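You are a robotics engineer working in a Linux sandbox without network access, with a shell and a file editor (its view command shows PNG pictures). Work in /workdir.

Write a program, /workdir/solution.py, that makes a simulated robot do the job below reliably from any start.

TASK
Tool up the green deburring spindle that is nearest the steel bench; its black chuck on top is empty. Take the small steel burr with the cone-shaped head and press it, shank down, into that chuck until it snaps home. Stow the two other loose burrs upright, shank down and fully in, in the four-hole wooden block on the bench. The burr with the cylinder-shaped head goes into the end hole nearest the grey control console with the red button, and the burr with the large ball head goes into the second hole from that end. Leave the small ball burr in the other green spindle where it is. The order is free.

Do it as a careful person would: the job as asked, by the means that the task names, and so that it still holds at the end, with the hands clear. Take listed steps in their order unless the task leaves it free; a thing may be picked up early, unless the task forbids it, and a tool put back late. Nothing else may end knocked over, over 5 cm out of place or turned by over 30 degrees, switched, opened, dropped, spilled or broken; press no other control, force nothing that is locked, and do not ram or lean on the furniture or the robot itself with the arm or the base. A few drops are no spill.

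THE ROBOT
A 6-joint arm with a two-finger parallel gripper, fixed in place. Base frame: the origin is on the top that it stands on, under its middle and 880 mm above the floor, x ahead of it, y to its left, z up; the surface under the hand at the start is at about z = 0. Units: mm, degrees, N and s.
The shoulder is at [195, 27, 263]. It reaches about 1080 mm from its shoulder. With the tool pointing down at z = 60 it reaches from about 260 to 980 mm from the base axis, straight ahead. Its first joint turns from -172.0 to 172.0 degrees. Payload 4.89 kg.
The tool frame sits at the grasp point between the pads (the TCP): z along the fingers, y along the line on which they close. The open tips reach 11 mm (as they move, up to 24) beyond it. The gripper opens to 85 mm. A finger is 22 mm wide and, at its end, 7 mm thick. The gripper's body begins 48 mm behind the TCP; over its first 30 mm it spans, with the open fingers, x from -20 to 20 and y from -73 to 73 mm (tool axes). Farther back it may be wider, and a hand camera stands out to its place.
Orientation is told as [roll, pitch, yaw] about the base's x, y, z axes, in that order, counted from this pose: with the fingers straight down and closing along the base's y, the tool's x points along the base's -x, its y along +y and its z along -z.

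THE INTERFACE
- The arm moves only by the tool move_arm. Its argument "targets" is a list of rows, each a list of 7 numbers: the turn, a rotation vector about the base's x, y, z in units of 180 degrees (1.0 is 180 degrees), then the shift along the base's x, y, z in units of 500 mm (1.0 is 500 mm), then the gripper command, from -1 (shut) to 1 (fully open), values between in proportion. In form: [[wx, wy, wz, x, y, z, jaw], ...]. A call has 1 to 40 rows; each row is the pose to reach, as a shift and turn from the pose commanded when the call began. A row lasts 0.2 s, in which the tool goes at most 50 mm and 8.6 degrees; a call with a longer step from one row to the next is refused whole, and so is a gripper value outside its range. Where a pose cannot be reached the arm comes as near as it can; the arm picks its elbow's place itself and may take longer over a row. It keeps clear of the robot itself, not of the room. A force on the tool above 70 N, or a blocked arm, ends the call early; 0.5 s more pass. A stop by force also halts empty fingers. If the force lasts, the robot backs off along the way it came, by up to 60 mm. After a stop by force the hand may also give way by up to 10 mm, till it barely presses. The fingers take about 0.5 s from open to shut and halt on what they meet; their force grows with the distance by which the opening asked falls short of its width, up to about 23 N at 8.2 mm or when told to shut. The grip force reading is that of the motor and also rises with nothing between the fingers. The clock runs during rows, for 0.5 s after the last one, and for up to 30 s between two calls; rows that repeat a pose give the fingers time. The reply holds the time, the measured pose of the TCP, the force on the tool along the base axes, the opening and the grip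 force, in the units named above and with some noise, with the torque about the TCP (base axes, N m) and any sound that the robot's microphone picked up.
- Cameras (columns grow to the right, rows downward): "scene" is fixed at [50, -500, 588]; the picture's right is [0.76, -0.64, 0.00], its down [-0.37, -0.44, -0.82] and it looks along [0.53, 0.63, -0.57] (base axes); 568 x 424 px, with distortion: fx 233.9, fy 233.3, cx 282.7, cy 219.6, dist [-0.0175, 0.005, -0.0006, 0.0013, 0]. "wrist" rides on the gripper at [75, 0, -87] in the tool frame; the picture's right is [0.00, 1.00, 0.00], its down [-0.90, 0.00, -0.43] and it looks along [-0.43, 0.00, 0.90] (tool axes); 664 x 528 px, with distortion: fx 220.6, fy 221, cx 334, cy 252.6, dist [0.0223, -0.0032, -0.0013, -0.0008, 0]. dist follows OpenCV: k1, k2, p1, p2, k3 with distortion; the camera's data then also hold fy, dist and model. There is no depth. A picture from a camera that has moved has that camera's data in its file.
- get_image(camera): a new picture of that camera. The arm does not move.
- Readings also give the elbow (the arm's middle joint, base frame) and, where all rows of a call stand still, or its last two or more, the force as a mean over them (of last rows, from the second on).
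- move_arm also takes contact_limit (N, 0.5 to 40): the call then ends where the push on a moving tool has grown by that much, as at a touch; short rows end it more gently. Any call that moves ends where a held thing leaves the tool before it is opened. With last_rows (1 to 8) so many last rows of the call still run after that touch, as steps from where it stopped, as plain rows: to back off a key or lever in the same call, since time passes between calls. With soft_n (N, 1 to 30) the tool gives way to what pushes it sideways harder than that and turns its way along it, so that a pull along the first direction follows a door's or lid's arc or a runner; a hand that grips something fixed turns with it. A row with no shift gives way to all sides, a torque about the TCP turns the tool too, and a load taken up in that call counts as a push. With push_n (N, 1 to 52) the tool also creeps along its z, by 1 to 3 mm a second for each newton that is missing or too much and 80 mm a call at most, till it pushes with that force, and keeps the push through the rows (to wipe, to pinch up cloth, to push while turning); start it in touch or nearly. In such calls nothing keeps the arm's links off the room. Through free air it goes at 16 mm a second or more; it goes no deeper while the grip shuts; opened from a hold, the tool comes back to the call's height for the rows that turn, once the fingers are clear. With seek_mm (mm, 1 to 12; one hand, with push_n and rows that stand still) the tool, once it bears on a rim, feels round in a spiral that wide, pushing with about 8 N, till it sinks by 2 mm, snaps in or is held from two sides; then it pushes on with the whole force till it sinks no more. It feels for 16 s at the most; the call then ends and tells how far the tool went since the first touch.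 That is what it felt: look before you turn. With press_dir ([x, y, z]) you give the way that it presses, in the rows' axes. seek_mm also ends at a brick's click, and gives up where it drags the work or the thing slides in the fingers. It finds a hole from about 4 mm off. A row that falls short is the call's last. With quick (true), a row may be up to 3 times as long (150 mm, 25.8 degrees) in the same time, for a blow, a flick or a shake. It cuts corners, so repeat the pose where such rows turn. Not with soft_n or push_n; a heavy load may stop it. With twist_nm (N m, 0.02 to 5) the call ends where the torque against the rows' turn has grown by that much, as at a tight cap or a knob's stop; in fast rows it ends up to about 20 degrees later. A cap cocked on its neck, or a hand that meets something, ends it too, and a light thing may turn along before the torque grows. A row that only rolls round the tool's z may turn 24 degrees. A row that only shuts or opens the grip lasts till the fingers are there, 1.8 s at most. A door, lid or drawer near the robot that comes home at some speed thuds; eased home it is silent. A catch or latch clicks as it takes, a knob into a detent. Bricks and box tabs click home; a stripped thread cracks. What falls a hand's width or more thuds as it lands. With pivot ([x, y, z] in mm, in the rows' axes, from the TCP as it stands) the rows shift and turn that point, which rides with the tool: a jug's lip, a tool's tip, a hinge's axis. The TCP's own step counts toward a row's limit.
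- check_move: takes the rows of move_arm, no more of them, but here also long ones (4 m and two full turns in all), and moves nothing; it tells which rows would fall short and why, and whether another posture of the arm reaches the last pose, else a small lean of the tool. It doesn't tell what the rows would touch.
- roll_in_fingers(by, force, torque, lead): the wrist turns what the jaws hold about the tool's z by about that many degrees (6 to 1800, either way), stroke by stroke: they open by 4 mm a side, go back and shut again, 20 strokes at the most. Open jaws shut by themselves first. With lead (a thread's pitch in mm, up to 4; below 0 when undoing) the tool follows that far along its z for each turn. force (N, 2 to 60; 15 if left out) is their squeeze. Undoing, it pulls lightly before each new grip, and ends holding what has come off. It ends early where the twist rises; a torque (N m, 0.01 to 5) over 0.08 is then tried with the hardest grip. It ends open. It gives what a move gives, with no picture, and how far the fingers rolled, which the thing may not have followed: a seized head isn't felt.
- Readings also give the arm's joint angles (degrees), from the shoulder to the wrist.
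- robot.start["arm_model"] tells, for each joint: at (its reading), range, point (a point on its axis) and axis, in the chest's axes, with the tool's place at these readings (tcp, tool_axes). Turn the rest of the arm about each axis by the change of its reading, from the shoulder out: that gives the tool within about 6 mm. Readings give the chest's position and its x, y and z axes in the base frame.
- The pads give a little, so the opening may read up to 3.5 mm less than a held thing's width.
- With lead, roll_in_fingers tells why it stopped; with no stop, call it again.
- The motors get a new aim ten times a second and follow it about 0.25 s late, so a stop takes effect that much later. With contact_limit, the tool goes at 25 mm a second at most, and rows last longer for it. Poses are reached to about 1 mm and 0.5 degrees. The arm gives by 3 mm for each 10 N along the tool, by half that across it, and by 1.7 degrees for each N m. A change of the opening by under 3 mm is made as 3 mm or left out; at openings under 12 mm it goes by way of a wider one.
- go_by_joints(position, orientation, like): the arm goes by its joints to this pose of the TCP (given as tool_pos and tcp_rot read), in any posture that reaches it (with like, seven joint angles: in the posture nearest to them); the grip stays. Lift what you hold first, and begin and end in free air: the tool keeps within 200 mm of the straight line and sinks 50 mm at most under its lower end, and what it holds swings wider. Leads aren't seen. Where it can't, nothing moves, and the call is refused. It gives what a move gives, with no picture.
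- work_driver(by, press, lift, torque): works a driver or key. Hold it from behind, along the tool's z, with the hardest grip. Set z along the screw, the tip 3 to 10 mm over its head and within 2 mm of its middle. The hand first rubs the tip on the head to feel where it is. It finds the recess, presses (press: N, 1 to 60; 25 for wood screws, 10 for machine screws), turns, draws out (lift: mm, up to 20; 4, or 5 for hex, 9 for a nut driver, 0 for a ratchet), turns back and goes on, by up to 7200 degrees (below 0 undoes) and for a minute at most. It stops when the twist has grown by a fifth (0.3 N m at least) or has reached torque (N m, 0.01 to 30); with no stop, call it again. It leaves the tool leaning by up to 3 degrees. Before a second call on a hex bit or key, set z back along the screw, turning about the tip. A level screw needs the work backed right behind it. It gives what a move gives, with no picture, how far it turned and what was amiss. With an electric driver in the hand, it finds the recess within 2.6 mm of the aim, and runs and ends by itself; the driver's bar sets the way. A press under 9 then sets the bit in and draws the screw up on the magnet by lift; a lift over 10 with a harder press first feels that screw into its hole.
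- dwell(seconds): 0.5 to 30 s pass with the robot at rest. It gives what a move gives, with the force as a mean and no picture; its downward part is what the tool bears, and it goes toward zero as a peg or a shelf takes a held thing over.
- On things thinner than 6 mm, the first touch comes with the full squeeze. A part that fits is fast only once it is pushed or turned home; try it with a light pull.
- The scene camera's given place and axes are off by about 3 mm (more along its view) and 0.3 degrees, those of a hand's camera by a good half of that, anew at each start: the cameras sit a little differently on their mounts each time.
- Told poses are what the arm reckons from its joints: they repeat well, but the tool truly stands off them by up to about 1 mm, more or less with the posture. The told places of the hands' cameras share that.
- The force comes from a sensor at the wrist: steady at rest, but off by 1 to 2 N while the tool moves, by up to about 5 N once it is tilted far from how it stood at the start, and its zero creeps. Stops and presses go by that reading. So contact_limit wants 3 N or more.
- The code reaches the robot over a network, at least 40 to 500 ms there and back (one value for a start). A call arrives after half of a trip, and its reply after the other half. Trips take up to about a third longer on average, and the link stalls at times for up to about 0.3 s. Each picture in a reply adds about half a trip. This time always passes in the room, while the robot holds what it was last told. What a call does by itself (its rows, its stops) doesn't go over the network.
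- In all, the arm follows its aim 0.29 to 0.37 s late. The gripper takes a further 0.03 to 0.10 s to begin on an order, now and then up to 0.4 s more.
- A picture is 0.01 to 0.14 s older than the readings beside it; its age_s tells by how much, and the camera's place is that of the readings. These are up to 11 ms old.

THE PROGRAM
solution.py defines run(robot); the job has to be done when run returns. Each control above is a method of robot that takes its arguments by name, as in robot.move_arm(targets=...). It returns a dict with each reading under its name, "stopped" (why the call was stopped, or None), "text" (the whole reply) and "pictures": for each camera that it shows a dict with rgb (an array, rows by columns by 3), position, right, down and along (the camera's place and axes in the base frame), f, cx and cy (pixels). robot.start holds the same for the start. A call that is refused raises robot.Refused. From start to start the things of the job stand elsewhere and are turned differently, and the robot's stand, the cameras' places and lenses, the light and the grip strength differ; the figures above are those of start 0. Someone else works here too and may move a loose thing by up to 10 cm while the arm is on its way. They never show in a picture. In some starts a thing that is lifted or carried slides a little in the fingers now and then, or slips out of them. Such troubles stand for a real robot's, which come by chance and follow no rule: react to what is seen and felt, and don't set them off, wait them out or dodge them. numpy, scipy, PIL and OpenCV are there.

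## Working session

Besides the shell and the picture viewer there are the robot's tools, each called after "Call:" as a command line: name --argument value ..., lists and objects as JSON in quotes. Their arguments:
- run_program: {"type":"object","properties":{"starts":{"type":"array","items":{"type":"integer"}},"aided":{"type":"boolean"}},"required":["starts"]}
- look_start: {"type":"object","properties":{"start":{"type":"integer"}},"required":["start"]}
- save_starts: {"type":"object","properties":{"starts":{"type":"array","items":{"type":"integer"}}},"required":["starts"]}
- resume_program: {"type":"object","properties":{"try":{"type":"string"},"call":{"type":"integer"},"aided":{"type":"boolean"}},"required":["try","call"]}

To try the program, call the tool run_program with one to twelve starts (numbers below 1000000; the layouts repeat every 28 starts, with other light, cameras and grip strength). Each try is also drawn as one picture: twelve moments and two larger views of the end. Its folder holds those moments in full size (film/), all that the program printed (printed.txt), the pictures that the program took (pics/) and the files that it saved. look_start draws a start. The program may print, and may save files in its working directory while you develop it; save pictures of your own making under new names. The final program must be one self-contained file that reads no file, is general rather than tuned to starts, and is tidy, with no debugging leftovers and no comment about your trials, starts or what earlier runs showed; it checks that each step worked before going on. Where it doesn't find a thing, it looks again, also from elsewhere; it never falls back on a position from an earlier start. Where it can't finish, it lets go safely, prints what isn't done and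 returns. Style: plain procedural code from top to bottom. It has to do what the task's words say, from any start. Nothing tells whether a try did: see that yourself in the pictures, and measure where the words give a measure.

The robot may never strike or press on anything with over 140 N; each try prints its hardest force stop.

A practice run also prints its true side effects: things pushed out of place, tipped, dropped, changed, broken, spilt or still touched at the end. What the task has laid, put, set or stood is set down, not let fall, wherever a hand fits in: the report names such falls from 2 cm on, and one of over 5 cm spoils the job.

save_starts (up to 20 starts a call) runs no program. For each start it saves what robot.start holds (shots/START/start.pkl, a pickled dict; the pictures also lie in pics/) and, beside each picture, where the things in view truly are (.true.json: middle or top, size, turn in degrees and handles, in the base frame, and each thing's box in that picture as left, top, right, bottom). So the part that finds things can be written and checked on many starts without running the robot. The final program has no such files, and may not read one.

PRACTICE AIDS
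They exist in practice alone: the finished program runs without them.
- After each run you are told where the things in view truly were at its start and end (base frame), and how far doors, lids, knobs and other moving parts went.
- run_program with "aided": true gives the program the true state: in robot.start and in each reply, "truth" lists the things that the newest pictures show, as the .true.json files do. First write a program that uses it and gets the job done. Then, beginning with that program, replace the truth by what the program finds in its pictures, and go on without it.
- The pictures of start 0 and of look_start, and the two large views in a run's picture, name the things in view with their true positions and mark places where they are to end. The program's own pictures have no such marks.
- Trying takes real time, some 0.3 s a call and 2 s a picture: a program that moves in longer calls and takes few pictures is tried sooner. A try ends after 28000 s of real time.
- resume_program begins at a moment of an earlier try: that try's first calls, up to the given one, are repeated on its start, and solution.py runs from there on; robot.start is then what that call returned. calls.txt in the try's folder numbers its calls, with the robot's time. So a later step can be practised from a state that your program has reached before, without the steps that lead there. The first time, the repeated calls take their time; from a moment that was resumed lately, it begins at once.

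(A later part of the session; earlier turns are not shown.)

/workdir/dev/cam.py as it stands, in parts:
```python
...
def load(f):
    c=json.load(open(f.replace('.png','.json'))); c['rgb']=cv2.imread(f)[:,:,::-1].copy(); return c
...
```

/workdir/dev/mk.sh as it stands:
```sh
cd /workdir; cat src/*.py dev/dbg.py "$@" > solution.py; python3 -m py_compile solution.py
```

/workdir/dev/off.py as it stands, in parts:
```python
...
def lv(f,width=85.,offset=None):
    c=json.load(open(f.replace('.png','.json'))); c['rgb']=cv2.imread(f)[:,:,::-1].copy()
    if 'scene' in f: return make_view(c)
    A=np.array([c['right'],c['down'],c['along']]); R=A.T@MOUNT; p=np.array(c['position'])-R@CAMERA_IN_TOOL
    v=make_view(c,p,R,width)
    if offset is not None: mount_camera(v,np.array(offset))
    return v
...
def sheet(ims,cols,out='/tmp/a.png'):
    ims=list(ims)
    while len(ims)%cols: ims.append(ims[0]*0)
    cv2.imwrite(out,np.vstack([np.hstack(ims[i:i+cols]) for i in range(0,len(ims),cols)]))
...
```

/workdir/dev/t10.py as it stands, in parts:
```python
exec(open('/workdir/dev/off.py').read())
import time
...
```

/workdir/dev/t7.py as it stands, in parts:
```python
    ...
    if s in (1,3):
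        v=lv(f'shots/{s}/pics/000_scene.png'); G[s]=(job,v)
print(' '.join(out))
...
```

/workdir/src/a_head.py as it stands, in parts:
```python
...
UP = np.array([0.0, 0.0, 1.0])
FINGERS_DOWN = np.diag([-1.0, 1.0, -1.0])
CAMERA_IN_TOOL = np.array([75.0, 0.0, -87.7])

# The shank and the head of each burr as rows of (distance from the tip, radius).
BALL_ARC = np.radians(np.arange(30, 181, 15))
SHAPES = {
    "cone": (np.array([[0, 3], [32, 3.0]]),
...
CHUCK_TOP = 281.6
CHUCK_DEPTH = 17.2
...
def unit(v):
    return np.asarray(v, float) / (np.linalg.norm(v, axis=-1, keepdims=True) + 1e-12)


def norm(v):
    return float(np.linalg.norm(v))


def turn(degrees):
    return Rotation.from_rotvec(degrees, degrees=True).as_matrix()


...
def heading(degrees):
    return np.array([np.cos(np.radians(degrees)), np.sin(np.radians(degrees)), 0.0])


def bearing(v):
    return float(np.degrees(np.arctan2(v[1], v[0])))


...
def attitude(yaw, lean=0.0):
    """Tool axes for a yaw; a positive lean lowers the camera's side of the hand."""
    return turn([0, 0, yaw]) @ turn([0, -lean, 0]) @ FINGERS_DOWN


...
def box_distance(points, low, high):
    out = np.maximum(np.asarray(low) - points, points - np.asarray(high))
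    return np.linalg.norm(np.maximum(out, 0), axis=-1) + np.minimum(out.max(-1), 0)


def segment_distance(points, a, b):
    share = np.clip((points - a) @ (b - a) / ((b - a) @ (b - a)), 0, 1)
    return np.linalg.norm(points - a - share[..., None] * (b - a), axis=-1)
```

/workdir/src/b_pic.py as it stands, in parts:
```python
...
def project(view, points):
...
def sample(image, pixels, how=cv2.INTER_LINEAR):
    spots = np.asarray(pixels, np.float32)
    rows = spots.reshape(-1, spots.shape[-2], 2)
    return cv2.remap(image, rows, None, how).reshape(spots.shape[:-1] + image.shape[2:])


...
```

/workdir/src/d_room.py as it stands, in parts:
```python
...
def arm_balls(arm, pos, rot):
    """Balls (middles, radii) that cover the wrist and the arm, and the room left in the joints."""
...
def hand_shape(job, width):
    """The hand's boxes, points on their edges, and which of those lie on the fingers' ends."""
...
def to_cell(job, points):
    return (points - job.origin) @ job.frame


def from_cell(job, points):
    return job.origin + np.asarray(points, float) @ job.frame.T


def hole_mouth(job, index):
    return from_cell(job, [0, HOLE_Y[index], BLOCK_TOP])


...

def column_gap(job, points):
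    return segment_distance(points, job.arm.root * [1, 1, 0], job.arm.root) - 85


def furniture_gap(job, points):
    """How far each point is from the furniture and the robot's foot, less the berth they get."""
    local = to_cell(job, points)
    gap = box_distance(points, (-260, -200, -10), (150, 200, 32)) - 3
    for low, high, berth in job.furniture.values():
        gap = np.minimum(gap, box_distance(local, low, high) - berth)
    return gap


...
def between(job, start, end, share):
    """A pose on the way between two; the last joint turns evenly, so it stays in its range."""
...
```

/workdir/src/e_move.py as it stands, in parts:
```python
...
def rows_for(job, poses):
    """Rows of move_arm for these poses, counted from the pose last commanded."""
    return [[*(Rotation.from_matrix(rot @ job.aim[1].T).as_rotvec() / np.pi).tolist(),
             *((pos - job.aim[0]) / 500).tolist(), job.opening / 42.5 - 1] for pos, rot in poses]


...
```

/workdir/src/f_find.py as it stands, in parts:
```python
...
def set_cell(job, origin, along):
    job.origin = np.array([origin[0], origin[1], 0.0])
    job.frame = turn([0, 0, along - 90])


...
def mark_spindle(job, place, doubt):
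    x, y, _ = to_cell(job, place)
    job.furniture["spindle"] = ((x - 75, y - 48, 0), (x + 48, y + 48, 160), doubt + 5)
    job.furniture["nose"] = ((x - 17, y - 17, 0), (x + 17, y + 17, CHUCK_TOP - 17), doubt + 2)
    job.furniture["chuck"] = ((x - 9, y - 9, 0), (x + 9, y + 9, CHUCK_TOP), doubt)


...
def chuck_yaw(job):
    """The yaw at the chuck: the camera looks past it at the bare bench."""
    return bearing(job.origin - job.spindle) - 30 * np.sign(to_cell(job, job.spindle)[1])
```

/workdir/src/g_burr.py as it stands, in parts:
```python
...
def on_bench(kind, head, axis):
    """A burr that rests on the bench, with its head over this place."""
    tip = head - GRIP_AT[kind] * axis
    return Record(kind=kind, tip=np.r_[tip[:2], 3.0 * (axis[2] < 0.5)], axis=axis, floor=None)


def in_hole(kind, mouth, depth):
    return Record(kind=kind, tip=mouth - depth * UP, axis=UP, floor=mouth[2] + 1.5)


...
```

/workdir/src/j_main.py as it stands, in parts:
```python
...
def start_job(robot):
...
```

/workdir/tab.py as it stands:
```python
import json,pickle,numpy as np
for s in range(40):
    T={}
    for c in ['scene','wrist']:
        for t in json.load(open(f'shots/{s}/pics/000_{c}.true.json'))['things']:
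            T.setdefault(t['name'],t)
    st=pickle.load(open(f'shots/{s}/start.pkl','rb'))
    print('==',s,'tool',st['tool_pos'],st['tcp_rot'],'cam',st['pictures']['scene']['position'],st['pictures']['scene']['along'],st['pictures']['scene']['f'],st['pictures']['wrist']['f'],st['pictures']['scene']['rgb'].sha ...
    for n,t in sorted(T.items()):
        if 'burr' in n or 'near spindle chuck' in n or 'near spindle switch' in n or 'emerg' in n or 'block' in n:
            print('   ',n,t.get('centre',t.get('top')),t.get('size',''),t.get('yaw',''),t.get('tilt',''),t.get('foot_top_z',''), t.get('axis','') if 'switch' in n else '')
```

View /tmp/a.png

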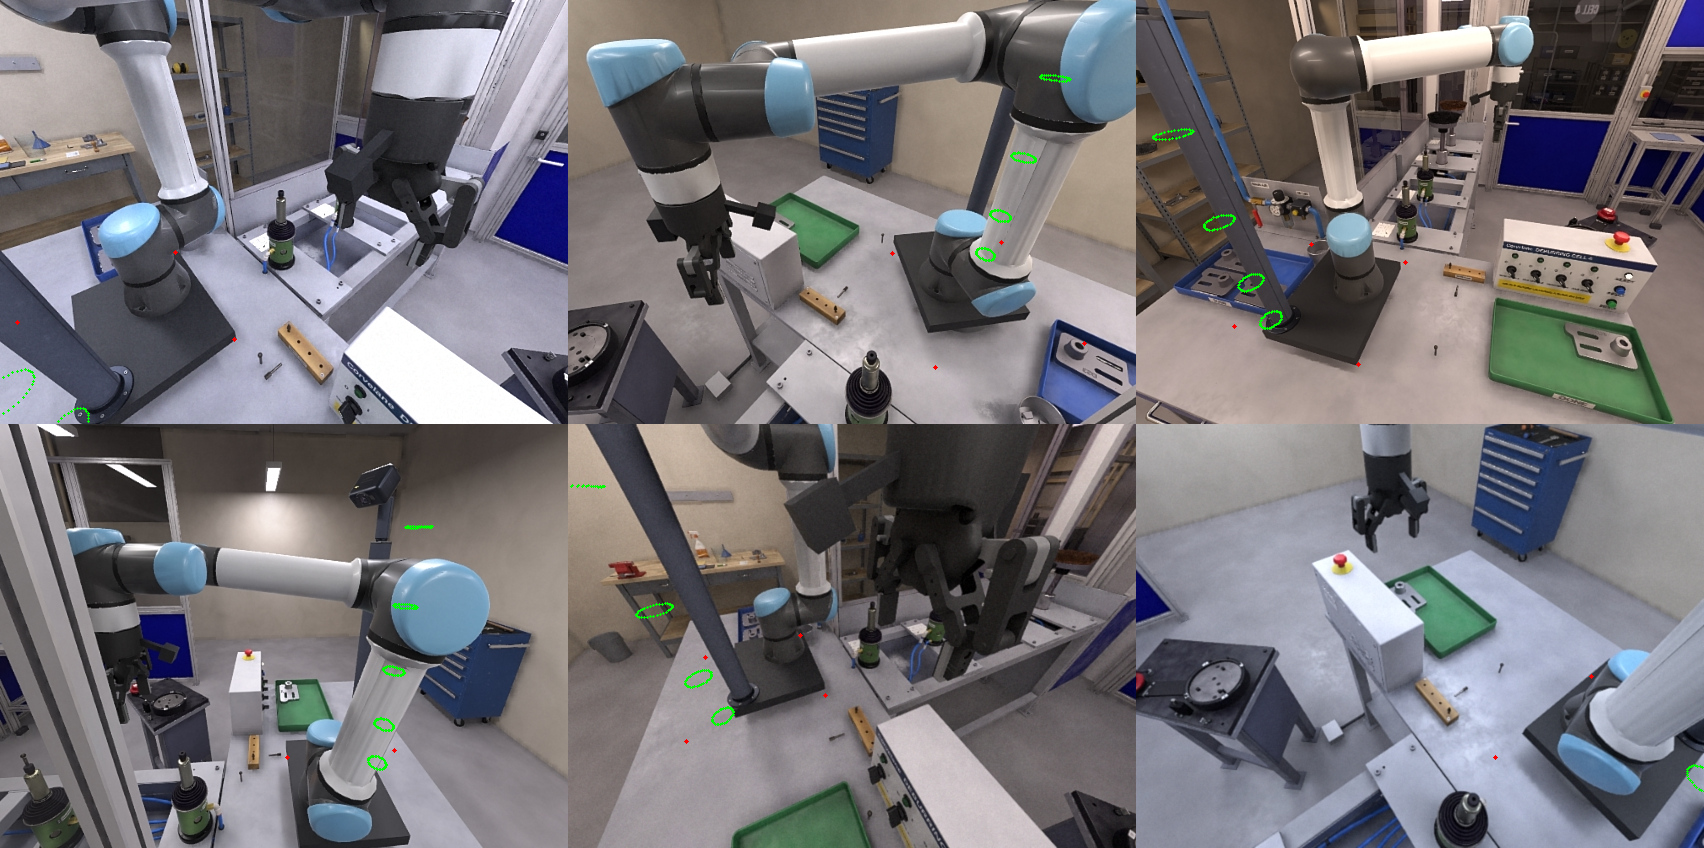

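```bash
cd /workdir && cat > /tmp/t.py <<'E'
exec(open('/workdir/dev/off.py').read())
# top-down rectified views of the base plate at z=32
ims=[]
for s in range(40):
    v=lv(f'shots/{s}/pics/000_scene.png')
    x,y=np.meshgrid(np.arange(-260,200,2.),np.arange(240,-280,-2.))
    P=project(v,np.stack([x,y,x*0+32],-1))
    im=sample((255*(v.rgb[:,:,::-1]/255.)**.6).astype(np.uint8),P).copy()
    f=lambda p:(int((p[0]+260)/2),int((240-p[1])/2))
    cv2.rectangle(im,f((-260,200)),f((150,-200)),(0,0,255),1)
    cv2.circle(im,f((-120,-150)),2,(0,255,0),-1)
    cv2.putText(im,str(s),(2,14),0,.5,(0,255,255))
    ims.append(im)
sheet(ims,8)
E
python3 /tmp/t.py
```

```text
(no output)
```

View /tmp/a.png

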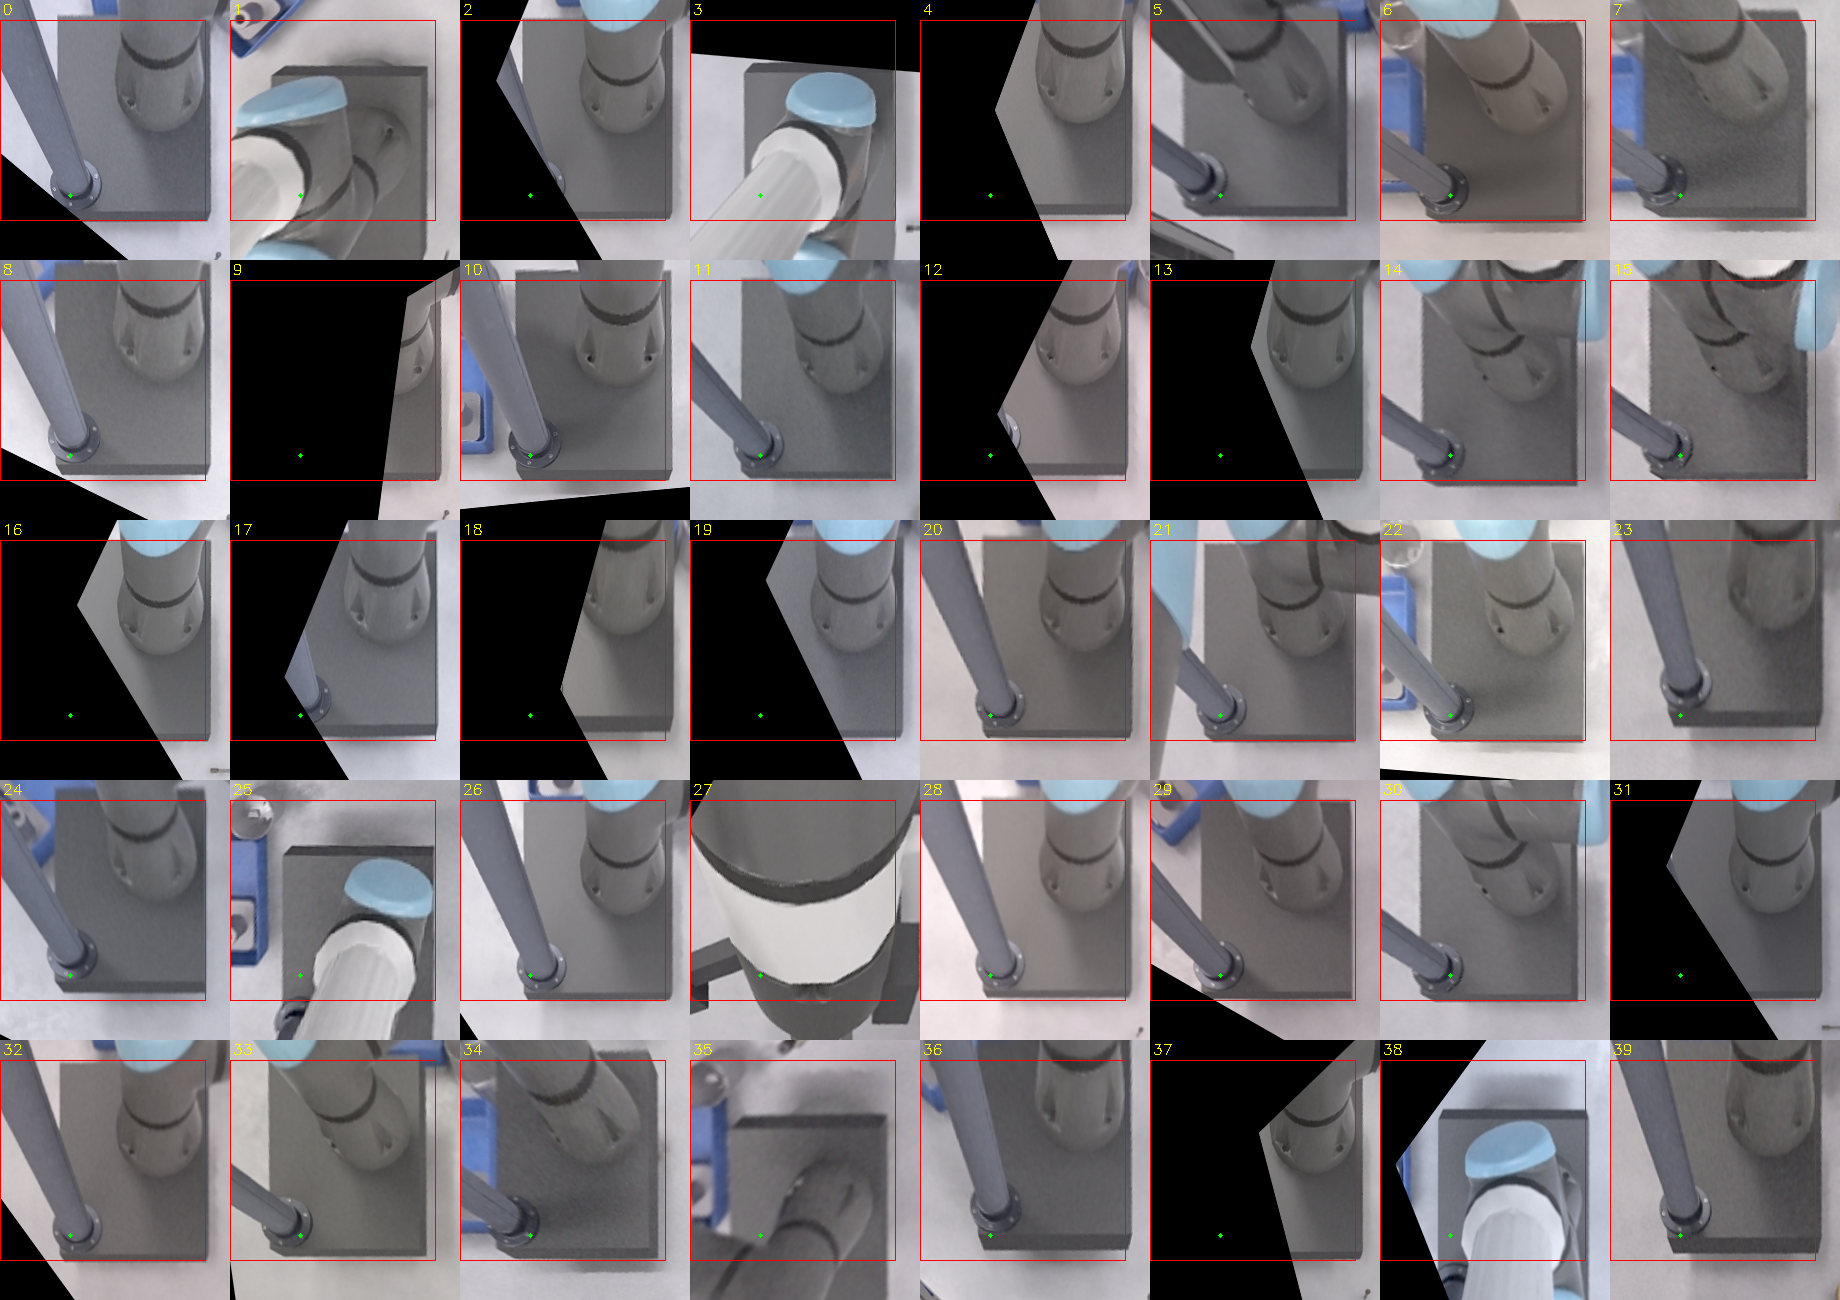

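```bash
cd /workdir && cat > /tmp/t.py <<'E'
exec(open('/workdir/dev/off.py').read())
ims=[]
for s in (0,1,5,6,10,14,20,23,25,35,38,39):
    v=lv(f'shots/{s}/pics/000_scene.png')
    x,y=np.meshgrid(np.arange(-200,200,1.),np.arange(170,-270,-1.))
    P=project(v,np.stack([x,y,x*0+100],-1))
    im=sample((255*(v.rgb[:,:,::-1]/255.)**.6).astype(np.uint8),P).copy()
    f=lambda p:(int((p[0]+200)),int((170-p[1])))
    cv2.rectangle(im,f((-125,125)),f((150,-220)),(0,0,255),1)
    cv2.circle(im,f((-90,-170)),28,(0,255,0),1)
    cv2.putText(im,str(s),(2,14),0,.5,(0,255,255))
    ims.append(im)
sheet(ims,4)
E
python3 /tmp/t.py
```

```text
(no output)
```

View /tmp/a.png

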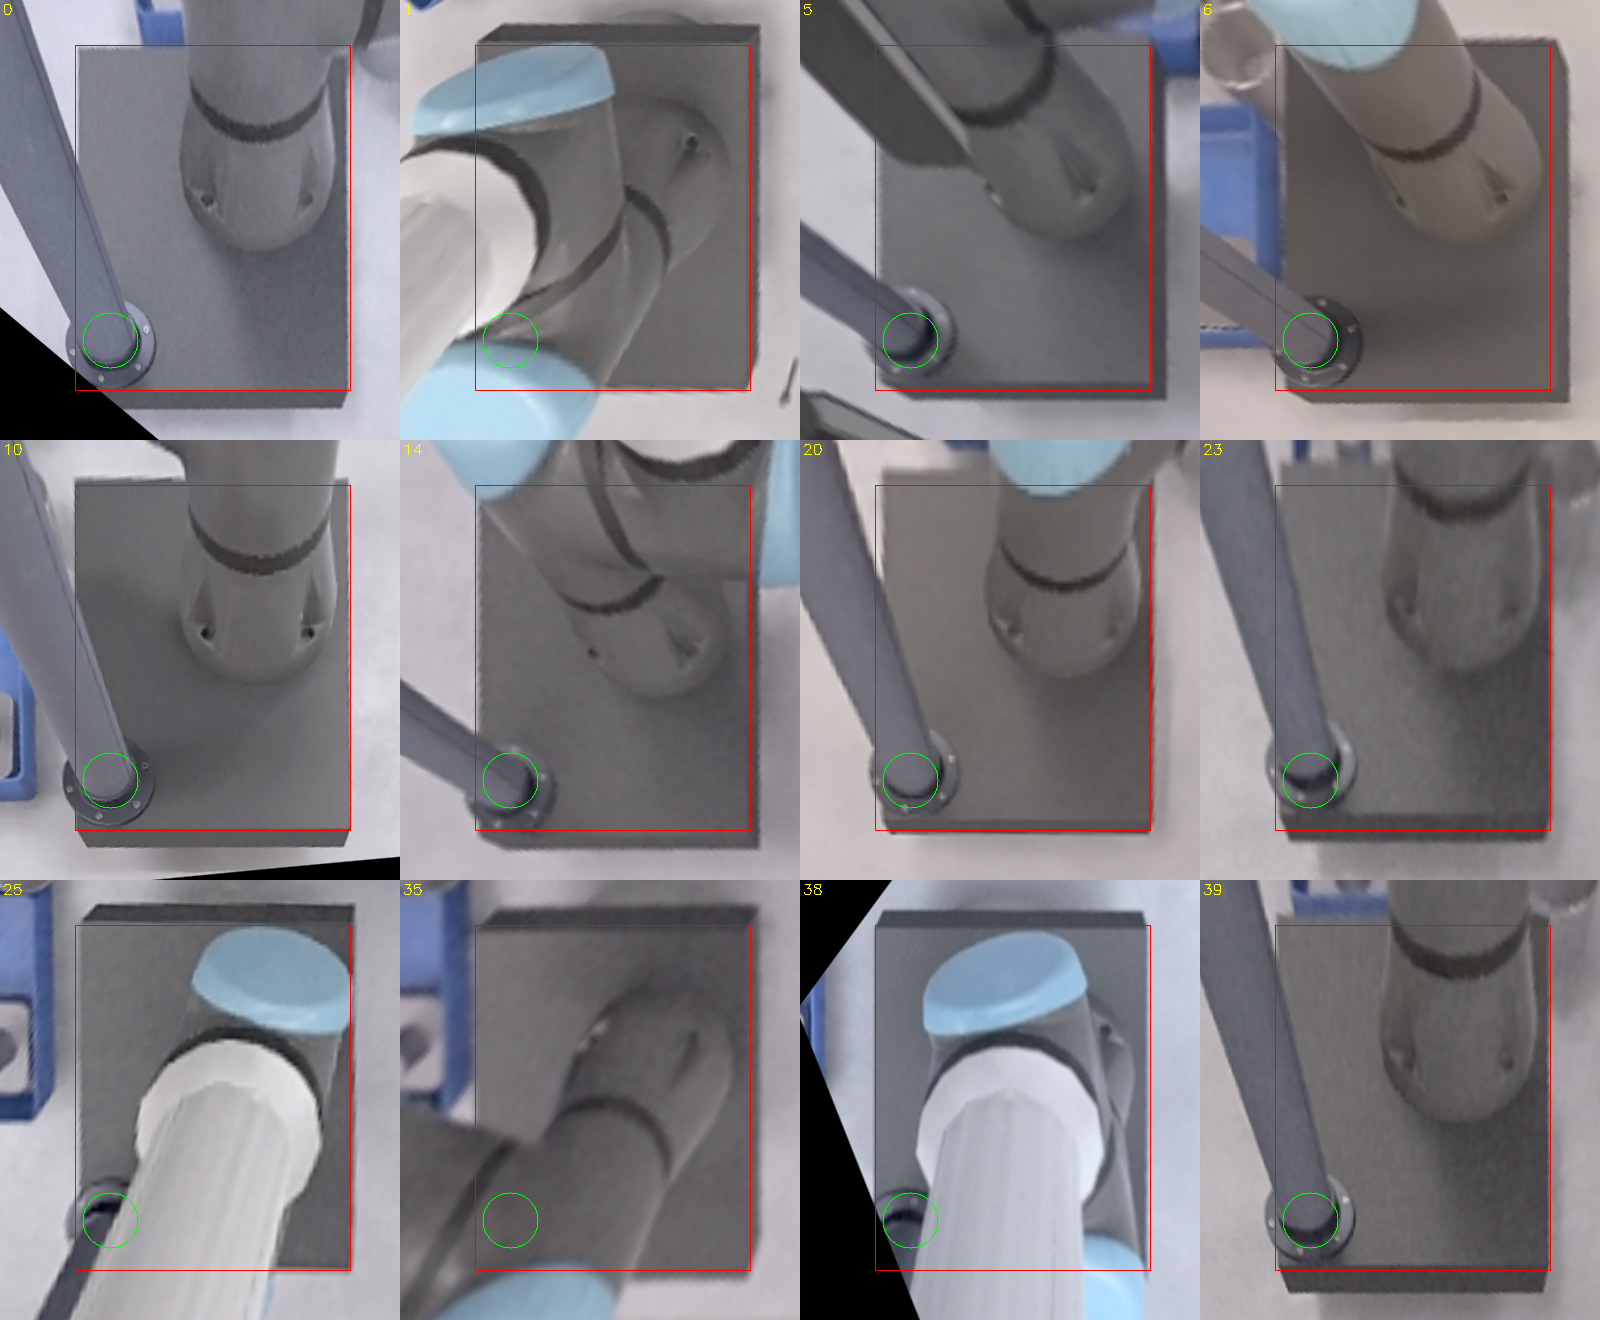

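```bash
cd /workdir && cat > dev/m8.py <<'E'
import re
def run(robot):
    job = start_job(robot)
    arm = job.arm
    def pose(j1, r, z, lean=0., roll=0., yawoff=0.):
        rot = turn(roll * heading(j1)) @ turn(lean * heading(j1 + 90)) @ attitude(j1 + yawoff)
        mid = arm.root * [1, 1, 0] + r * heading(j1) + arm.wrist_out * heading(j1 + 90)
        return mid + (z + arm.tool) * UP + arm.tool * rot[:, 2], rot
    def info(p):
        middles, radii, room, upper = arm_balls(arm, *p)
        d = np.linalg.norm(middles[:, :2] - [-90, -170], axis=1)
        pl = box_distance(middles, (-122, -220, 75), (150, 125, 100)) - radii
        hp = p[0] + hand_shape(job, 85)[1] @ p[1].T
        return 'w1 %.0f fore %.0f@%d up %.0f | plate %.0f@%d hand %.0f room %.0f' % (d[13:20].min(), d[20:32].min(), d[20:32].argmin(), d[32:].min(), pl.min(), pl.argmin(), box_distance(hp, (-122, -220, 75), (150, 125, 100)).min(), room)
    def sweep(tag, poses):
        lead = [between(job, job.aim, poses[0], s) for s in (.25, .5, .75)]
        t = robot.check_move(targets=rows_for(job, lead + poses))['text']
        m = re.search(r'rows? (\d+)', t)
        if not m: print(tag, 'ok', t[:80]); return
        k = int(m.group(1)) - 4
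        print(tag, k, info(poses[max(k, 0)]), 'body' if 'body' in t else t[:120])
    for r, z in ((240, 100), (280, 60), (320, 160), (360, 100), (420, 100), (520, 100), (300, 350)):
        sweep(f'right r{r} z{z}', [pose(j, r, z) for j in np.linspace(-85, -130, 37)])
    for r, z in ((240, 300), (300, 260), (300, 380), (350, 380), (260, 200)):
        sweep(f'left r{r} z{z}', [pose(j, r, z) for j in np.linspace(-5, 67, 37)])
    for j1, z, yo in ((-60, 25, 0), (-60, 25, 180), (-60, 25, 90), (-80, 60, 180), (0, 25, 0)):
        sweep(f'in j{j1} z{z} {yo}', [pose(j1, r, z, yawoff=yo * .9) for r in np.linspace(380, 200, 37)])
    for j1, lean in ((-70, -45), (-70, -60), (-85, -40)):
        sweep(f'lean j{j1} {lean}', [pose(j1, r, -20, lean) for r in np.linspace(380, 150, 37)])
E
dev/mk.sh dev/m8.py
```

```text
(no output)
```

Call:
run_program --starts '[0,23]' --aided true

```text
start 0: the program ran to its end; ended at 1 s after 20 calls; force stops 0; side effects: none; picture: runs/031_start0/film.png
truly, at the start (base frame, mm): near spindle chuck middle [428.0, -44.0, 273.0], turned to 0.0 degrees (shut 0.0, open 360.0); cylinder burr middle [189.0, -300.0, 4.0], turned -90.0 degrees; fourth burr hole top [270.0, -369.0, 8.0], turned -90.0 degrees; large ball burr middle [178.0, -267.0, 23.0], turned 109.0 degrees; third burr hole top [270.0, -333.0, 8.0], turned -90.0 degrees; near spindle switch middle [219.0, -465.0, 110.0], turned to 0.0 degrees (shut 0.0, open 80.0); far spindle switch middle [219.0, -540.0, 110.0], turned to 0.0 degrees (shut 0.0, open 80.0); near brush switch middle [219.0, -615.0, 110.0], turned to 0.0 degrees (shut 0.0, open 80.0); console emergency stop button middle [300.0, -750.0, 250.0], slid to 0.0 (shut 0.0, open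 6.0); cone burr middle [270.0, -261.0, 33.0], turned -90.0 degrees; far brush switch middle [219.0, -690.0, 110.0], turned to 0.0 degrees (shut 0.0, open 80.0); near spindle nose middle [428.0, -44.0, 204.0], turned to 0.0 degrees (shut -4.0, open 4.0)
truly, at the end (base frame, mm): near spindle chuck middle [428.0, -44.0, 273.0], turned to 0.0 degrees (shut 0.0, open 360.0); cylinder burr middle [189.0, -300.0, 4.0], turned -90.0 degrees; fourth burr hole top [270.0, -369.0, 8.0], turned -90.0 degrees; large ball burr middle [178.0, -267.0, 23.0], turned 109.0 degrees; third burr hole top [270.0, -333.0, 8.0], turned -90.0 degrees; near spindle switch middle [219.0, -465.0, 110.0], turned to 0.0 degrees (shut 0.0, open 80.0); far spindle switch middle [219.0, -540.0, 110.0], turned to 0.0 degrees (shut 0.0, open 80.0); near brush switch middle [219.0, -615.0, 110.0], turned to 0.0 degrees (shut 0.0, open 80.0); console emergency stop button middle [300.0, -750.0, 250.0], slid to 0.0 (shut 0.0, open 6.0); cone burr middle [270.0, -261.0, 33.0], turned -90.0 degrees; far brush switch middle [219.0, -690.0, 110.0], turned to 0.0 degrees (shut 0.0, open 80.0); near spindle nose middle [428.0, -44.0, 204.0], turned to 0.0 degrees (shut -4.0, open 4.0)
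truly, parts that move: near spindle chuck turns from 0 (shut) to 360 (open) degrees: 0 at the start, 0 to 0 on the way, 0 at the end; near spindle switch turns from 0 (shut) to 80 (open) degrees: 0 at the start, 0 to 0 on the way, 0 at the end; far spindle switch turns from 0 (shut) to 80 (open) degrees: 0 at the start, 0 to 0 on the way, 0 at the end; near brush switch turns from 0 (shut) to 80 (open) degrees: 0 at the start, 0 to 0 on the way, 0 at the end; console emergency stop button slides from 0 (shut) to 6 (open) mm: 0 at the start, 0 to 0 on the way, 0 at the end; far brush switch turns from 0 (shut) to 80 (open) degrees: 0 at the start, 0 to 0 on the way, 0 at the end; near spindle nose turns from -4 (shut) to 4 (open) degrees: 0 at the start, 0 to 0 on the way, 0 at the end
right r240 z100 30 w1 88 fore 94@0 up 283 | plate 103@43 hand 15 room 5 body
right r280 z60 20 w1 81 fore 95@0 up 258 | plate 90@0 hand 42 room 28 body
right r320 z160 19 w1 80 fore 95@0 up 307 | plate 106@43 hand 111 room 66 body
right r360 z100 18 w1 99 fore 99@3 up 270 | plate 106@43 hand 103 room 66 body
right r420 z100 24 w1 117 fore 71@5 up 229 | plate 105@43 hand 144 room 66 body
right r520 z100 20 w1 222 fore 90@9 up 223 | plate 106@43 hand 229 room 66 body
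right r300 z350 20 w1 76 fore 90@0 up 305 | plate 106@43 hand 252 room 66 body
left r240 z300 17 w1 360 fore 83@10 up 214 | plate 101@43 hand 210 room 66 body
left r300 z260 20 w1 423 fore 85@11 up 200 | plate 101@43 hand 210 room 66 body
left r300 z380 19 w1 422 fore 73@11 up 201 | plate 101@43 hand 307 room 66 body
left r350 z380 23 w1 475 fore 93@11 up 188 | plate 101@43 hand 333 room 66 body
left r260 z200 20 w1 383 fore 78@11 up 198 | plate 101@43 hand 141 room 66 body
in j-60 z25 0 27 w1 219 fore 233@0 up 353 | plate 104@43 hand 75 room -11 body
in j-60 z25 180 27 w1 219 fore 233@0 up 353 | plate 104@43 hand 71 room -11 body
in j-60 z25 90 27 w1 219 fore 233@0 up 353 | plate 104@43 hand 49 room -11 body
in j-80 z60 180 29 w1 169 fore 184@0 up 328 | plate 86@0 hand 12 room -15 body
in j0 z25 0 27 w1 336 fore 344@0 up 343 | plate 102@43 hand 54 room -11 body
lean j-70 -45 6 w1 251 fore 262@0 up 337 | plate 15@20 hand 161 room 66 body
lean j-70 -60 7 w1 260 fore 271@0 up 337 | plate 14@20 hand 187 room 66 body
lean j-85 -40 8 w1 183 fore 196@0 up 302 | plate 20@20 hand 114 room 66 body

start 23: the program ran to its end; ended at 7 s after 20 calls; force stops 0; side effects: none; picture: runs/031_start23/film.png
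truly, at the start (base frame, mm): near spindle chuck middle [378.0, -94.0, 273.0], turned to 0.0 degrees (shut 0.0, open 360.0); cylinder burr middle [139.0, -350.0, 4.0], turned -90.0 degrees; fourth burr hole top [220.0, -419.0, 8.0], turned -90.0 degrees; large ball burr middle [138.0, -556.0, 23.0], turned 175.0 degrees; third burr hole top [220.0, -383.0, 8.0], turned -90.0 degrees; console emergency stop button middle [250.0, -800.0, 250.0], slid to 0.0 (shut 0.0, open 6.0); near spindle switch middle [169.0, -515.0, 110.0], turned to 0.0 degrees (shut 0.0, open 80.0); far spindle switch middle [169.0, -590.0, 110.0], turned to 0.0 degrees (shut 0.0, open 80.0); near brush switch middle [169.0, -665.0, 110.0], turned to 0.0 degrees (shut 0.0, open 80.0); far brush switch middle [169.0, -740.0, 110.0], turned to 0.0 degrees (shut 0.0, open 80.0)
truly, at the end (base frame, mm): near spindle chuck middle [378.0, -94.0, 273.0], turned to 0.0 degrees (shut 0.0, open 360.0); cylinder burr middle [139.0, -350.0, 4.0], turned -90.0 degrees; fourth burr hole top [220.0, -419.0, 8.0], turned -90.0 degrees; large ball burr middle [138.0, -556.0, 23.0], turned 175.0 degrees; third burr hole top [220.0, -383.0, 8.0], turned -90.0 degrees; console emergency stop button middle [250.0, -800.0, 250.0], slid to 0.0 (shut 0.0, open 6.0); near spindle switch middle [169.0, -515.0, 110.0], turned to 0.0 degrees (shut 0.0, open 80.0); far spindle switch middle [169.0, -590.0, 110.0], turned to 0.0 degrees (shut 0.0, open 80.0); near brush switch middle [169.0, -665.0, 110.0], turned to 0.0 degrees (shut 0.0, open 80.0); far brush switch middle [169.0, -740.0, 110.0], turned to 0.0 degrees (shut 0.0, open 80.0)
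truly, parts that move: near spindle chuck turns from 0 (shut) to 360 (open) degrees: 0 at the start, 0 to 0 on the way, 0 at the end; console emergency stop button slides from 0 (shut) to 6 (open) mm: 0 at the start, 0 to 0 on the way, 0 at the end; near spindle switch turns from 0 (shut) to 80 (open) degrees: 0 at the start, 0 to 0 on the way, 0 at the end; far spindle switch turns from 0 (shut) to 80 (open) degrees: 0 at the start, 0 to 0 on the way, 0 at the end; near brush switch turns from 0 (shut) to 80 (open) degrees: 0 at the start, 0 to 0 on the way, 0 at the end; far brush switch turns from 0 (shut) to 80 (open) degrees: 0 at the start, 0 to 0 on the way, 0 at the end
right r240 z100 30 w1 88 fore 94@0 up 283 | plate 103@43 hand 15 room 5 body
right r280 z60 20 w1 81 fore 95@0 up 258 | plate 90@0 hand 42 room 28 body
right r320 z160 19 w1 80 fore 95@0 up 308 | plate 106@43 hand 111 room 66 body
right r360 z100 18 w1 99 fore 99@3 up 270 | plate 106@43 hand 103 room 66 body
right r420 z100 24 w1 117 fore 72@5 up 229 | plate 105@43 hand 144 room 66 body
right r520 z100 20 w1 222 fore 91@9 up 224 | plate 106@43 hand 229 room 66 body
right r300 z350 20 w1 76 fore 91@0 up 306 | plate 106@43 hand 252 room 66 body
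left r240 z300 17 w1 360 fore 83@10 up 214 | plate 101@43 hand 210 room 66 body
left r300 z260 20 w1 423 fore 85@11 up 200 | plate 101@43 hand 210 room 66 body
left r300 z380 19 w1 422 fore 73@11 up 200 | plate 101@43 hand 307 room 66 body
left r350 z380 23 w1 475 fore 93@11 up 188 | plate 101@43 hand 333 room 66 body
left r260 z200 20 w1 383 fore 78@11 up 197 | plate 101@43 hand 141 room 66 body
in j-60 z25 0 27 w1 220 fore 234@0 up 353 | plate 103@43 hand 75 room -11 body
in j-60 z25 180 27 w1 220 fore 234@0 up 353 | plate 103@43 hand 72 room -11 body
in j-60 z25 90 27 w1 220 fore 234@0 up 353 | plate 103@43 hand 49 room -11 body
in j-80 z60 180 29 w1 170 fore 185@0 up 328 | plate 86@0 hand 13 room -15 body
in j0 z25 0 27 w1 337 fore 344@0 up 343 | plate 101@43 hand 55 room -11 body
lean j-70 -45 6 w1 251 fore 263@0 up 337 | plate 15@20 hand 161 room 66 body
lean j-70 -60 7 w1 261 fore 272@0 up 338 | plate 14@20 hand 187 room 66 body
lean j-85 -40 8 w1 184 fore 197@0 up 303 | plate 19@20 hand 114 room 66 body
```

```bash
cd /workdir && cat dev/t5.py dev/t8.py; python3 tab.py | head -30
```

```text
exec(open('/workdir/dev/off.py').read())
import sys
job=Record(**pickle.load(open(sys.argv[1]+'/job.pkl','rb')))
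print(vars(job.arm)); print('root cell',to_cell(job,job.arm.root))
b=job.burrs['cylinder']; job.burrs.pop('cone',0)
yaw=bearing(-b.axis); print('yaw',yaw, 'axis cell',b.axis@job.frame)
def parts(pos,rot,width):
    boxes, points, ends = hand_shape(job, width)
    points = pos + points @ rot.T
    middles, radii, room, upper_arm = arm_balls(job.arm, pos, rot)
    return np.array([room, furniture_gap(job, points).min(), points[~ends, 2].min() - 3,
            (furniture_gap(job, middles[:7]) - radii[:7]).min() - 2,
            (furniture_gap(job, middles[7:32]) - radii[7:32]).min() - 10,
            (middles[:, 2] - radii).min() - 20,
            segment_distance(points[::5], *upper_arm).min() - 80,
            (segment_distance(middles[:13], *upper_arm) - radii[:13]).min() - 70, wrist_roll(job.arm,pos,rot)]).round(),to_cell(job,upper_arm[1]).round()
for y,l in ((0,30),(0,15),(0,50),(180,-30),(180,-50),(180,-60)):
    rot=attitude(yaw+y,l); pos=grip_place(b,rot); print(y,l,*parts(pos,rot,24),'wrist',to_cell(job,pos-200*rot[:,2]).round(),round(clearance(job,pos,rot,24,ignore='cylinder'),1))
    held=in_tool(b,pos,rot); hole=block_hole(job,0)
    print('     hole',[(round(wrap(bearing(r[:,1])-90-bearing(job.frame[:,0]))),round(room_at_hole(job,held,r,hole))) for r in upright_attitudes(held,rot) if room_at_hole(job,held,r,hole)>-2])
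exec(open('/workdir/dev/off.py').read())
import sys,time
for d in sys.argv[1:]:
    job=Record(**pickle.load(open(d+'/job.pkl','rb'))); job.tried={k:[] for k in SHAPES}
    job.burrs.pop('cone')
    t=time.time(); r=plan_move(job,'cylinder'); print(d, r and (vars(r.grip), r.hole and to_cell(job,r.hole.mouth), r.lie and (to_cell(job,head_of(r.lie)), r.lie.axis@job.frame)), time.time()-t)
== 0 tool [276.6, -404.8, 416.9] [-0.1, 0.0, 0.0] cam [  50. -500.  588.] [ 0.5289  0.6272 -0.5717] 233.9 220.6 (424, 568, 3) (528, 664, 3)
    cone burr [270.0, -261.0, 33.0] [11.0, 11.0, 50.0] -90.0 0 [8.0, 58.0] 
    console emergency stop button [300.0, -750.0, 250.0]     
    cylinder burr [189.0, -300.0, 4.0] [10.0, 10.0, 48.0] -90.0 87 [-2.0, 10.0] 
    fourth burr hole [270.0, -369.0, 8.0] [8.0, 8.0] -90.0   
    large ball burr [178.0, -267.0, 23.0] [11.0, 11.0, 45.0] 109.0 0 [0.0, 45.0] 
    near spindle chuck [428.0, -44.0, 273.0]     
    near spindle switch [219.0, -465.0, 110.0]     [1.0, 0.0, 0.0]
    third burr hole [270.0, -333.0, 8.0] [8.0, 8.0] -90.0   
== 1 tool [552.6, 183.6, 418.3] [0.0, -0.1, 0.0] cam [400.  500.  748.1] [-0.1143 -0.7813 -0.6136] 289.7 220.6 (424, 568, 3) (528, 664, 3)
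    cylinder burr [346.0, -78.0, 4.0] [10.0, 10.0, 48.0] -45.0 87 [-2.0, 10.0] 
    fourth burr hole [452.0, -70.0, 8.0] [8.0, 8.0] -45.0   
    near spindle chuck [334.0, 271.0, 273.0]     
    small ball burr [576.0, 527.0, 284.0] [10.0, 10.0, 53.0] -45.0 0 [258.0, 311.0] 
    third burr hole [426.0, -45.0, 8.0] [8.0, 8.0] -45.0   
== 2 tool [464.7, -302.3, 506.8] [0.0, 0.0, -0.1] cam [  50.  -500.   748.1] [ 0.613   0.3577 -0.7044] 263.5 220.6 (424, 568, 3) (528, 664, 3)
    cylinder burr [189.0, -300.0, 4.0] [10.0, 10.0, 48.0] -90.0 87 [-2.0, 10.0] 
    fourth burr hole [270.0, -369.0, 8.0] [8.0, 8.0] -90.0   
    large ball burr [114.0, -300.0, 23.0] [11.0, 11.0, 45.0] -176.0 0 [0.0, 45.0] 
    near spindle chuck [428.0, -44.0, 273.0]     
    third burr hole [270.0, -333.0, 8.0] [8.0, 8.0] -90.0   
== 3 tool [469.4, 76.4, 477.1] [0.0, 0.0, -0.1] cam [220. 500. 748.] [-0.0744 -0.9311 -0.357 ] 249.4 220.6 (424, 568, 3) (528, 664, 3)
    cylinder burr [189.0, -250.0, 4.0] [10.0, 10.0, 48.0] -90.0 87 [-2.0, 10.0] 
    fourth burr hole [270.0, -319.0, 8.0] [8.0, 8.0] -90.0   
    large ball burr [311.0, -143.0, 23.0] [11.0, 11.0, 45.0] 58.0 0 [0.0, 45.0] 
    near spindle chuck [428.0, 5.0, 273.0]     
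    small ball burr [780.0, 15.0, 284.0] [10.0, 10.0, 53.0] -90.0 0 [258.0, 311.0] 
    third burr hole [270.0, -283.0, 8.0] [8.0, 8.0] -90.0   
== 4 tool [570.4, -151.2, 451.6] [0.0, 0.0, -0.1] cam [  50. -500.  588.] [ 0.706   0.2991 -0.642 ] 211.8 220.6 (424, 568, 3) (528, 664, 3)
    cylinder burr [189.0, -300.0, 4.0] [10.0, 10.0, 48.0] -90.0 87 [-2.0, 10.0] Traceback (most recent call last):
  File "/workdir/tab.py", line 11, in <module>
    print('   ',n,t.get('centre',t.get('top')),t.get('size',''),t.get('yaw',''),t.get('tilt',''),t.get('foot_top_z',''), t.get('axis','') if 'switch' in n else '')
    ~~~~~^^^^^^^^^^^^^^^^^^^^^^^^^^^^^^^^^^^^^^^^^^^^^^^^^^^^^^^^^^^^^^^^^^^^^^^^^^^^^^^^^^^^^^^^^^^^^^^^^^^^^^^^^^^^^^^^^^^^^^^^^^^^^^^^^^^^^^^^^^^^^^^^^^^^^^^^^^
BrokenPipeError: [Errno 32] Broken pipe
```

```bash
cd /workdir && python3 - <<'E'
import re
p='src/d_room.py'; s=open(p).read()
s=s.replace('''def column_gap(job, points):
    return segment_distance(points, job.arm.root * [1, 1, 0], job.arm.root) - 85
''','''def column_gap(job, points):
    return segment_distance(points, job.arm.root * [1, 1, 0], job.arm.root) - 85


def mast_gap(points):
    return np.linalg.norm(points[:, :2] - MAST, axis=1) - 56
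''')
s=s.replace('''box_distance(points, (-260, -200, -10), (150, 200, 32)) - 3''','''box_distance(points, *FOOT) - 11''')
s=s.replace('''            (middles[:, 2] - radii).min() - 20,
''','''            mast_gap(points).min(), (mast_gap(middles) - radii).min(),
            (middles[:, 2] - radii).min() - 20,
''')
open(p,'w').write(s)
p='src/a_head.py'; s=open(p).read()
s=s.replace('''CAMERA_IN_TOOL = np.array([75.0, 0.0, -87.7])
''','''CAMERA_IN_TOOL = np.array([75.0, 0.0, -87.7])
# The robot's foot as a box, and the place of the mast on it.
FOOT = (-122, -220, -10), (150, 125, 100)
MAST = (-90, -170)
''')
open(p,'w').write(s)
E
cat > dev/lay.py <<'E'
exec(open('/workdir/dev/off.py').read())
def truth(s):
    T={}
    for k in (s,s+28):
        for f in glob.glob(f'/workdir/shots/{k}/pics/*.true.json'):
            d=json.load(open(f))
            for t in (d if isinstance(d,list) else d.get('things',d.get('truth'))): T.setdefault(t['name'],t)
    return T
REF=Record(**pickle.load(open('/workdir/runs/029_start0/job.pkl','rb')))
def layout(s):
    T=truth(s); st=pickle.load(open(f'/workdir/shots/{s}/start.pkl','rb'))
    job=start_job(Record(start=st))
    if 'fourth burr hole' in T:
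        a,b=np.array(T['fourth burr hole']['top']),np.array(T['third burr hole']['top'])
        al=round(bearing(b-a)/45)*45
        set_cell(job,a+54*heading(al),al)
    else: return None
    job.furniture=dict(REF.furniture)
    job.spindle=from_cell(job,[158,271,0]); mark_spindle(job,job.spindle,2.)
    job.chuck=Record(mouth=job.spindle+CHUCK_TOP*UP,depth=CHUCK_DEPTH,radius=3,rim=3,berth=17,yaw=chuck_yaw(job))
    job.burrs['cone']=in_hole('cone',hole_mouth(job,3),20)
    job.burrs['cylinder']=on_bench('cylinder',from_cell(job,[-96,15,5]),unit(-job.frame[:,0]+.06*UP))
    if 'large ball burr' in T: job.burrs['ball']=on_bench('ball',np.array(T['large ball burr']['centre']),UP)
    return job
if __name__=='__main__':
    print(REF.furniture['tray'])
    for s in range(28):
        j=layout(s)
        print(s, j and (j.origin[:2], round(bearing(j.frame[:,0])), to_cell(j,j.arm.root)[:2].round(), 'ball' in j.burrs and to_cell(j,j.burrs['ball'].tip)[:2].round()))
E
python3 dev/lay.py
```

```text
((np.float64(-374.8357540174764), np.float64(-522.3883579750214), 0), (np.float64(-104.83575401747642), np.float64(-112.38835797502149), 42), 4.0)
0 (array([ 270., -315.]), 0, array([-210.,  315.]), array([-92.,  48.]))
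1 (array([413.82, -31.82]), 45, array([-228.,  273.]), array([-357.,  -11.]))
2 (array([ 270., -315.]), 0, array([-210.,  315.]), array([-156.,   15.]))
3 (array([ 270., -265.]), 0, array([-210.,  265.]), array([ 41., 122.]))
4 (array([ 270., -315.]), 0, array([-210.,  315.]), array([-171.,  -14.]))
5 (array([ 270., -365.]), 0, array([-210.,  365.]), array([-160.,  -75.]))
6 (array([365., 220.]), 90, array([-220.,  305.]), array([-321.,   37.]))
7 (array([365., 220.]), 90, array([-220.,  305.]), array([-359.,  -74.]))
8 (array([413.82, -31.82]), 45, array([-228.,  273.]), array([-329.,  -26.]))
9 (array([ 270., -315.]), 0, array([-210.,  315.]), array([-99.,  47.]))
10 (array([365., 220.]), 90, array([-220.,  305.]), array([-223.,   30.]))
11 (array([ 220., -315.]), 0, array([-160.,  315.]), array([45., 57.]))
12 (array([ 270., -365.]), 0, array([-210.,  365.]), array([ 12., 169.]))
13 (array([ 270., -315.]), 0, array([-210.,  315.]), array([-98., -56.]))
14 (array([ 270., -365.]), 0, array([-210.,  365.]), array([-128.,   82.]))
15 (array([ 220., -315.]), 0, array([-160.,  315.]), array([ 50., -24.]))
16 (array([ 270., -265.]), 0, array([-210.,  265.]), array([ 95., -55.]))
17 (array([413.82, -31.82]), 45, array([-228.,  273.]), array([-285.,  -73.]))
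18 (array([ 270., -365.]), 0, array([-210.,  365.]), array([-141.,   53.]))
19 (array([ 270., -315.]), 0, array([-210.,  315.]), array([19., 93.]))
20 (array([ 270., -315.]), 0, array([-210.,  315.]), array([-167.,  -28.]))
21 (array([ 270., -315.]), 0, array([-210.,  315.]), array([-34.,  -8.]))
22 (array([365., 220.]), 90, array([-220.,  305.]), array([-281.,  -56.]))
23 (array([ 220., -365.]), 0, array([-160.,  365.]), array([ -82., -191.]))
24 (array([ 413.82, -102.82]), 45, array([-177.,  323.]), array([-261.,  -69.]))
25 (array([365., 220.]), 90, array([-220.,  305.]), array([-274.,   35.]))
26 (array([ 220., -365.]), 0, array([-160.,  365.]), False)
27 (array([ 270., -315.]), 0, array([-210.,  315.]), array([ -52., -207.]))
```

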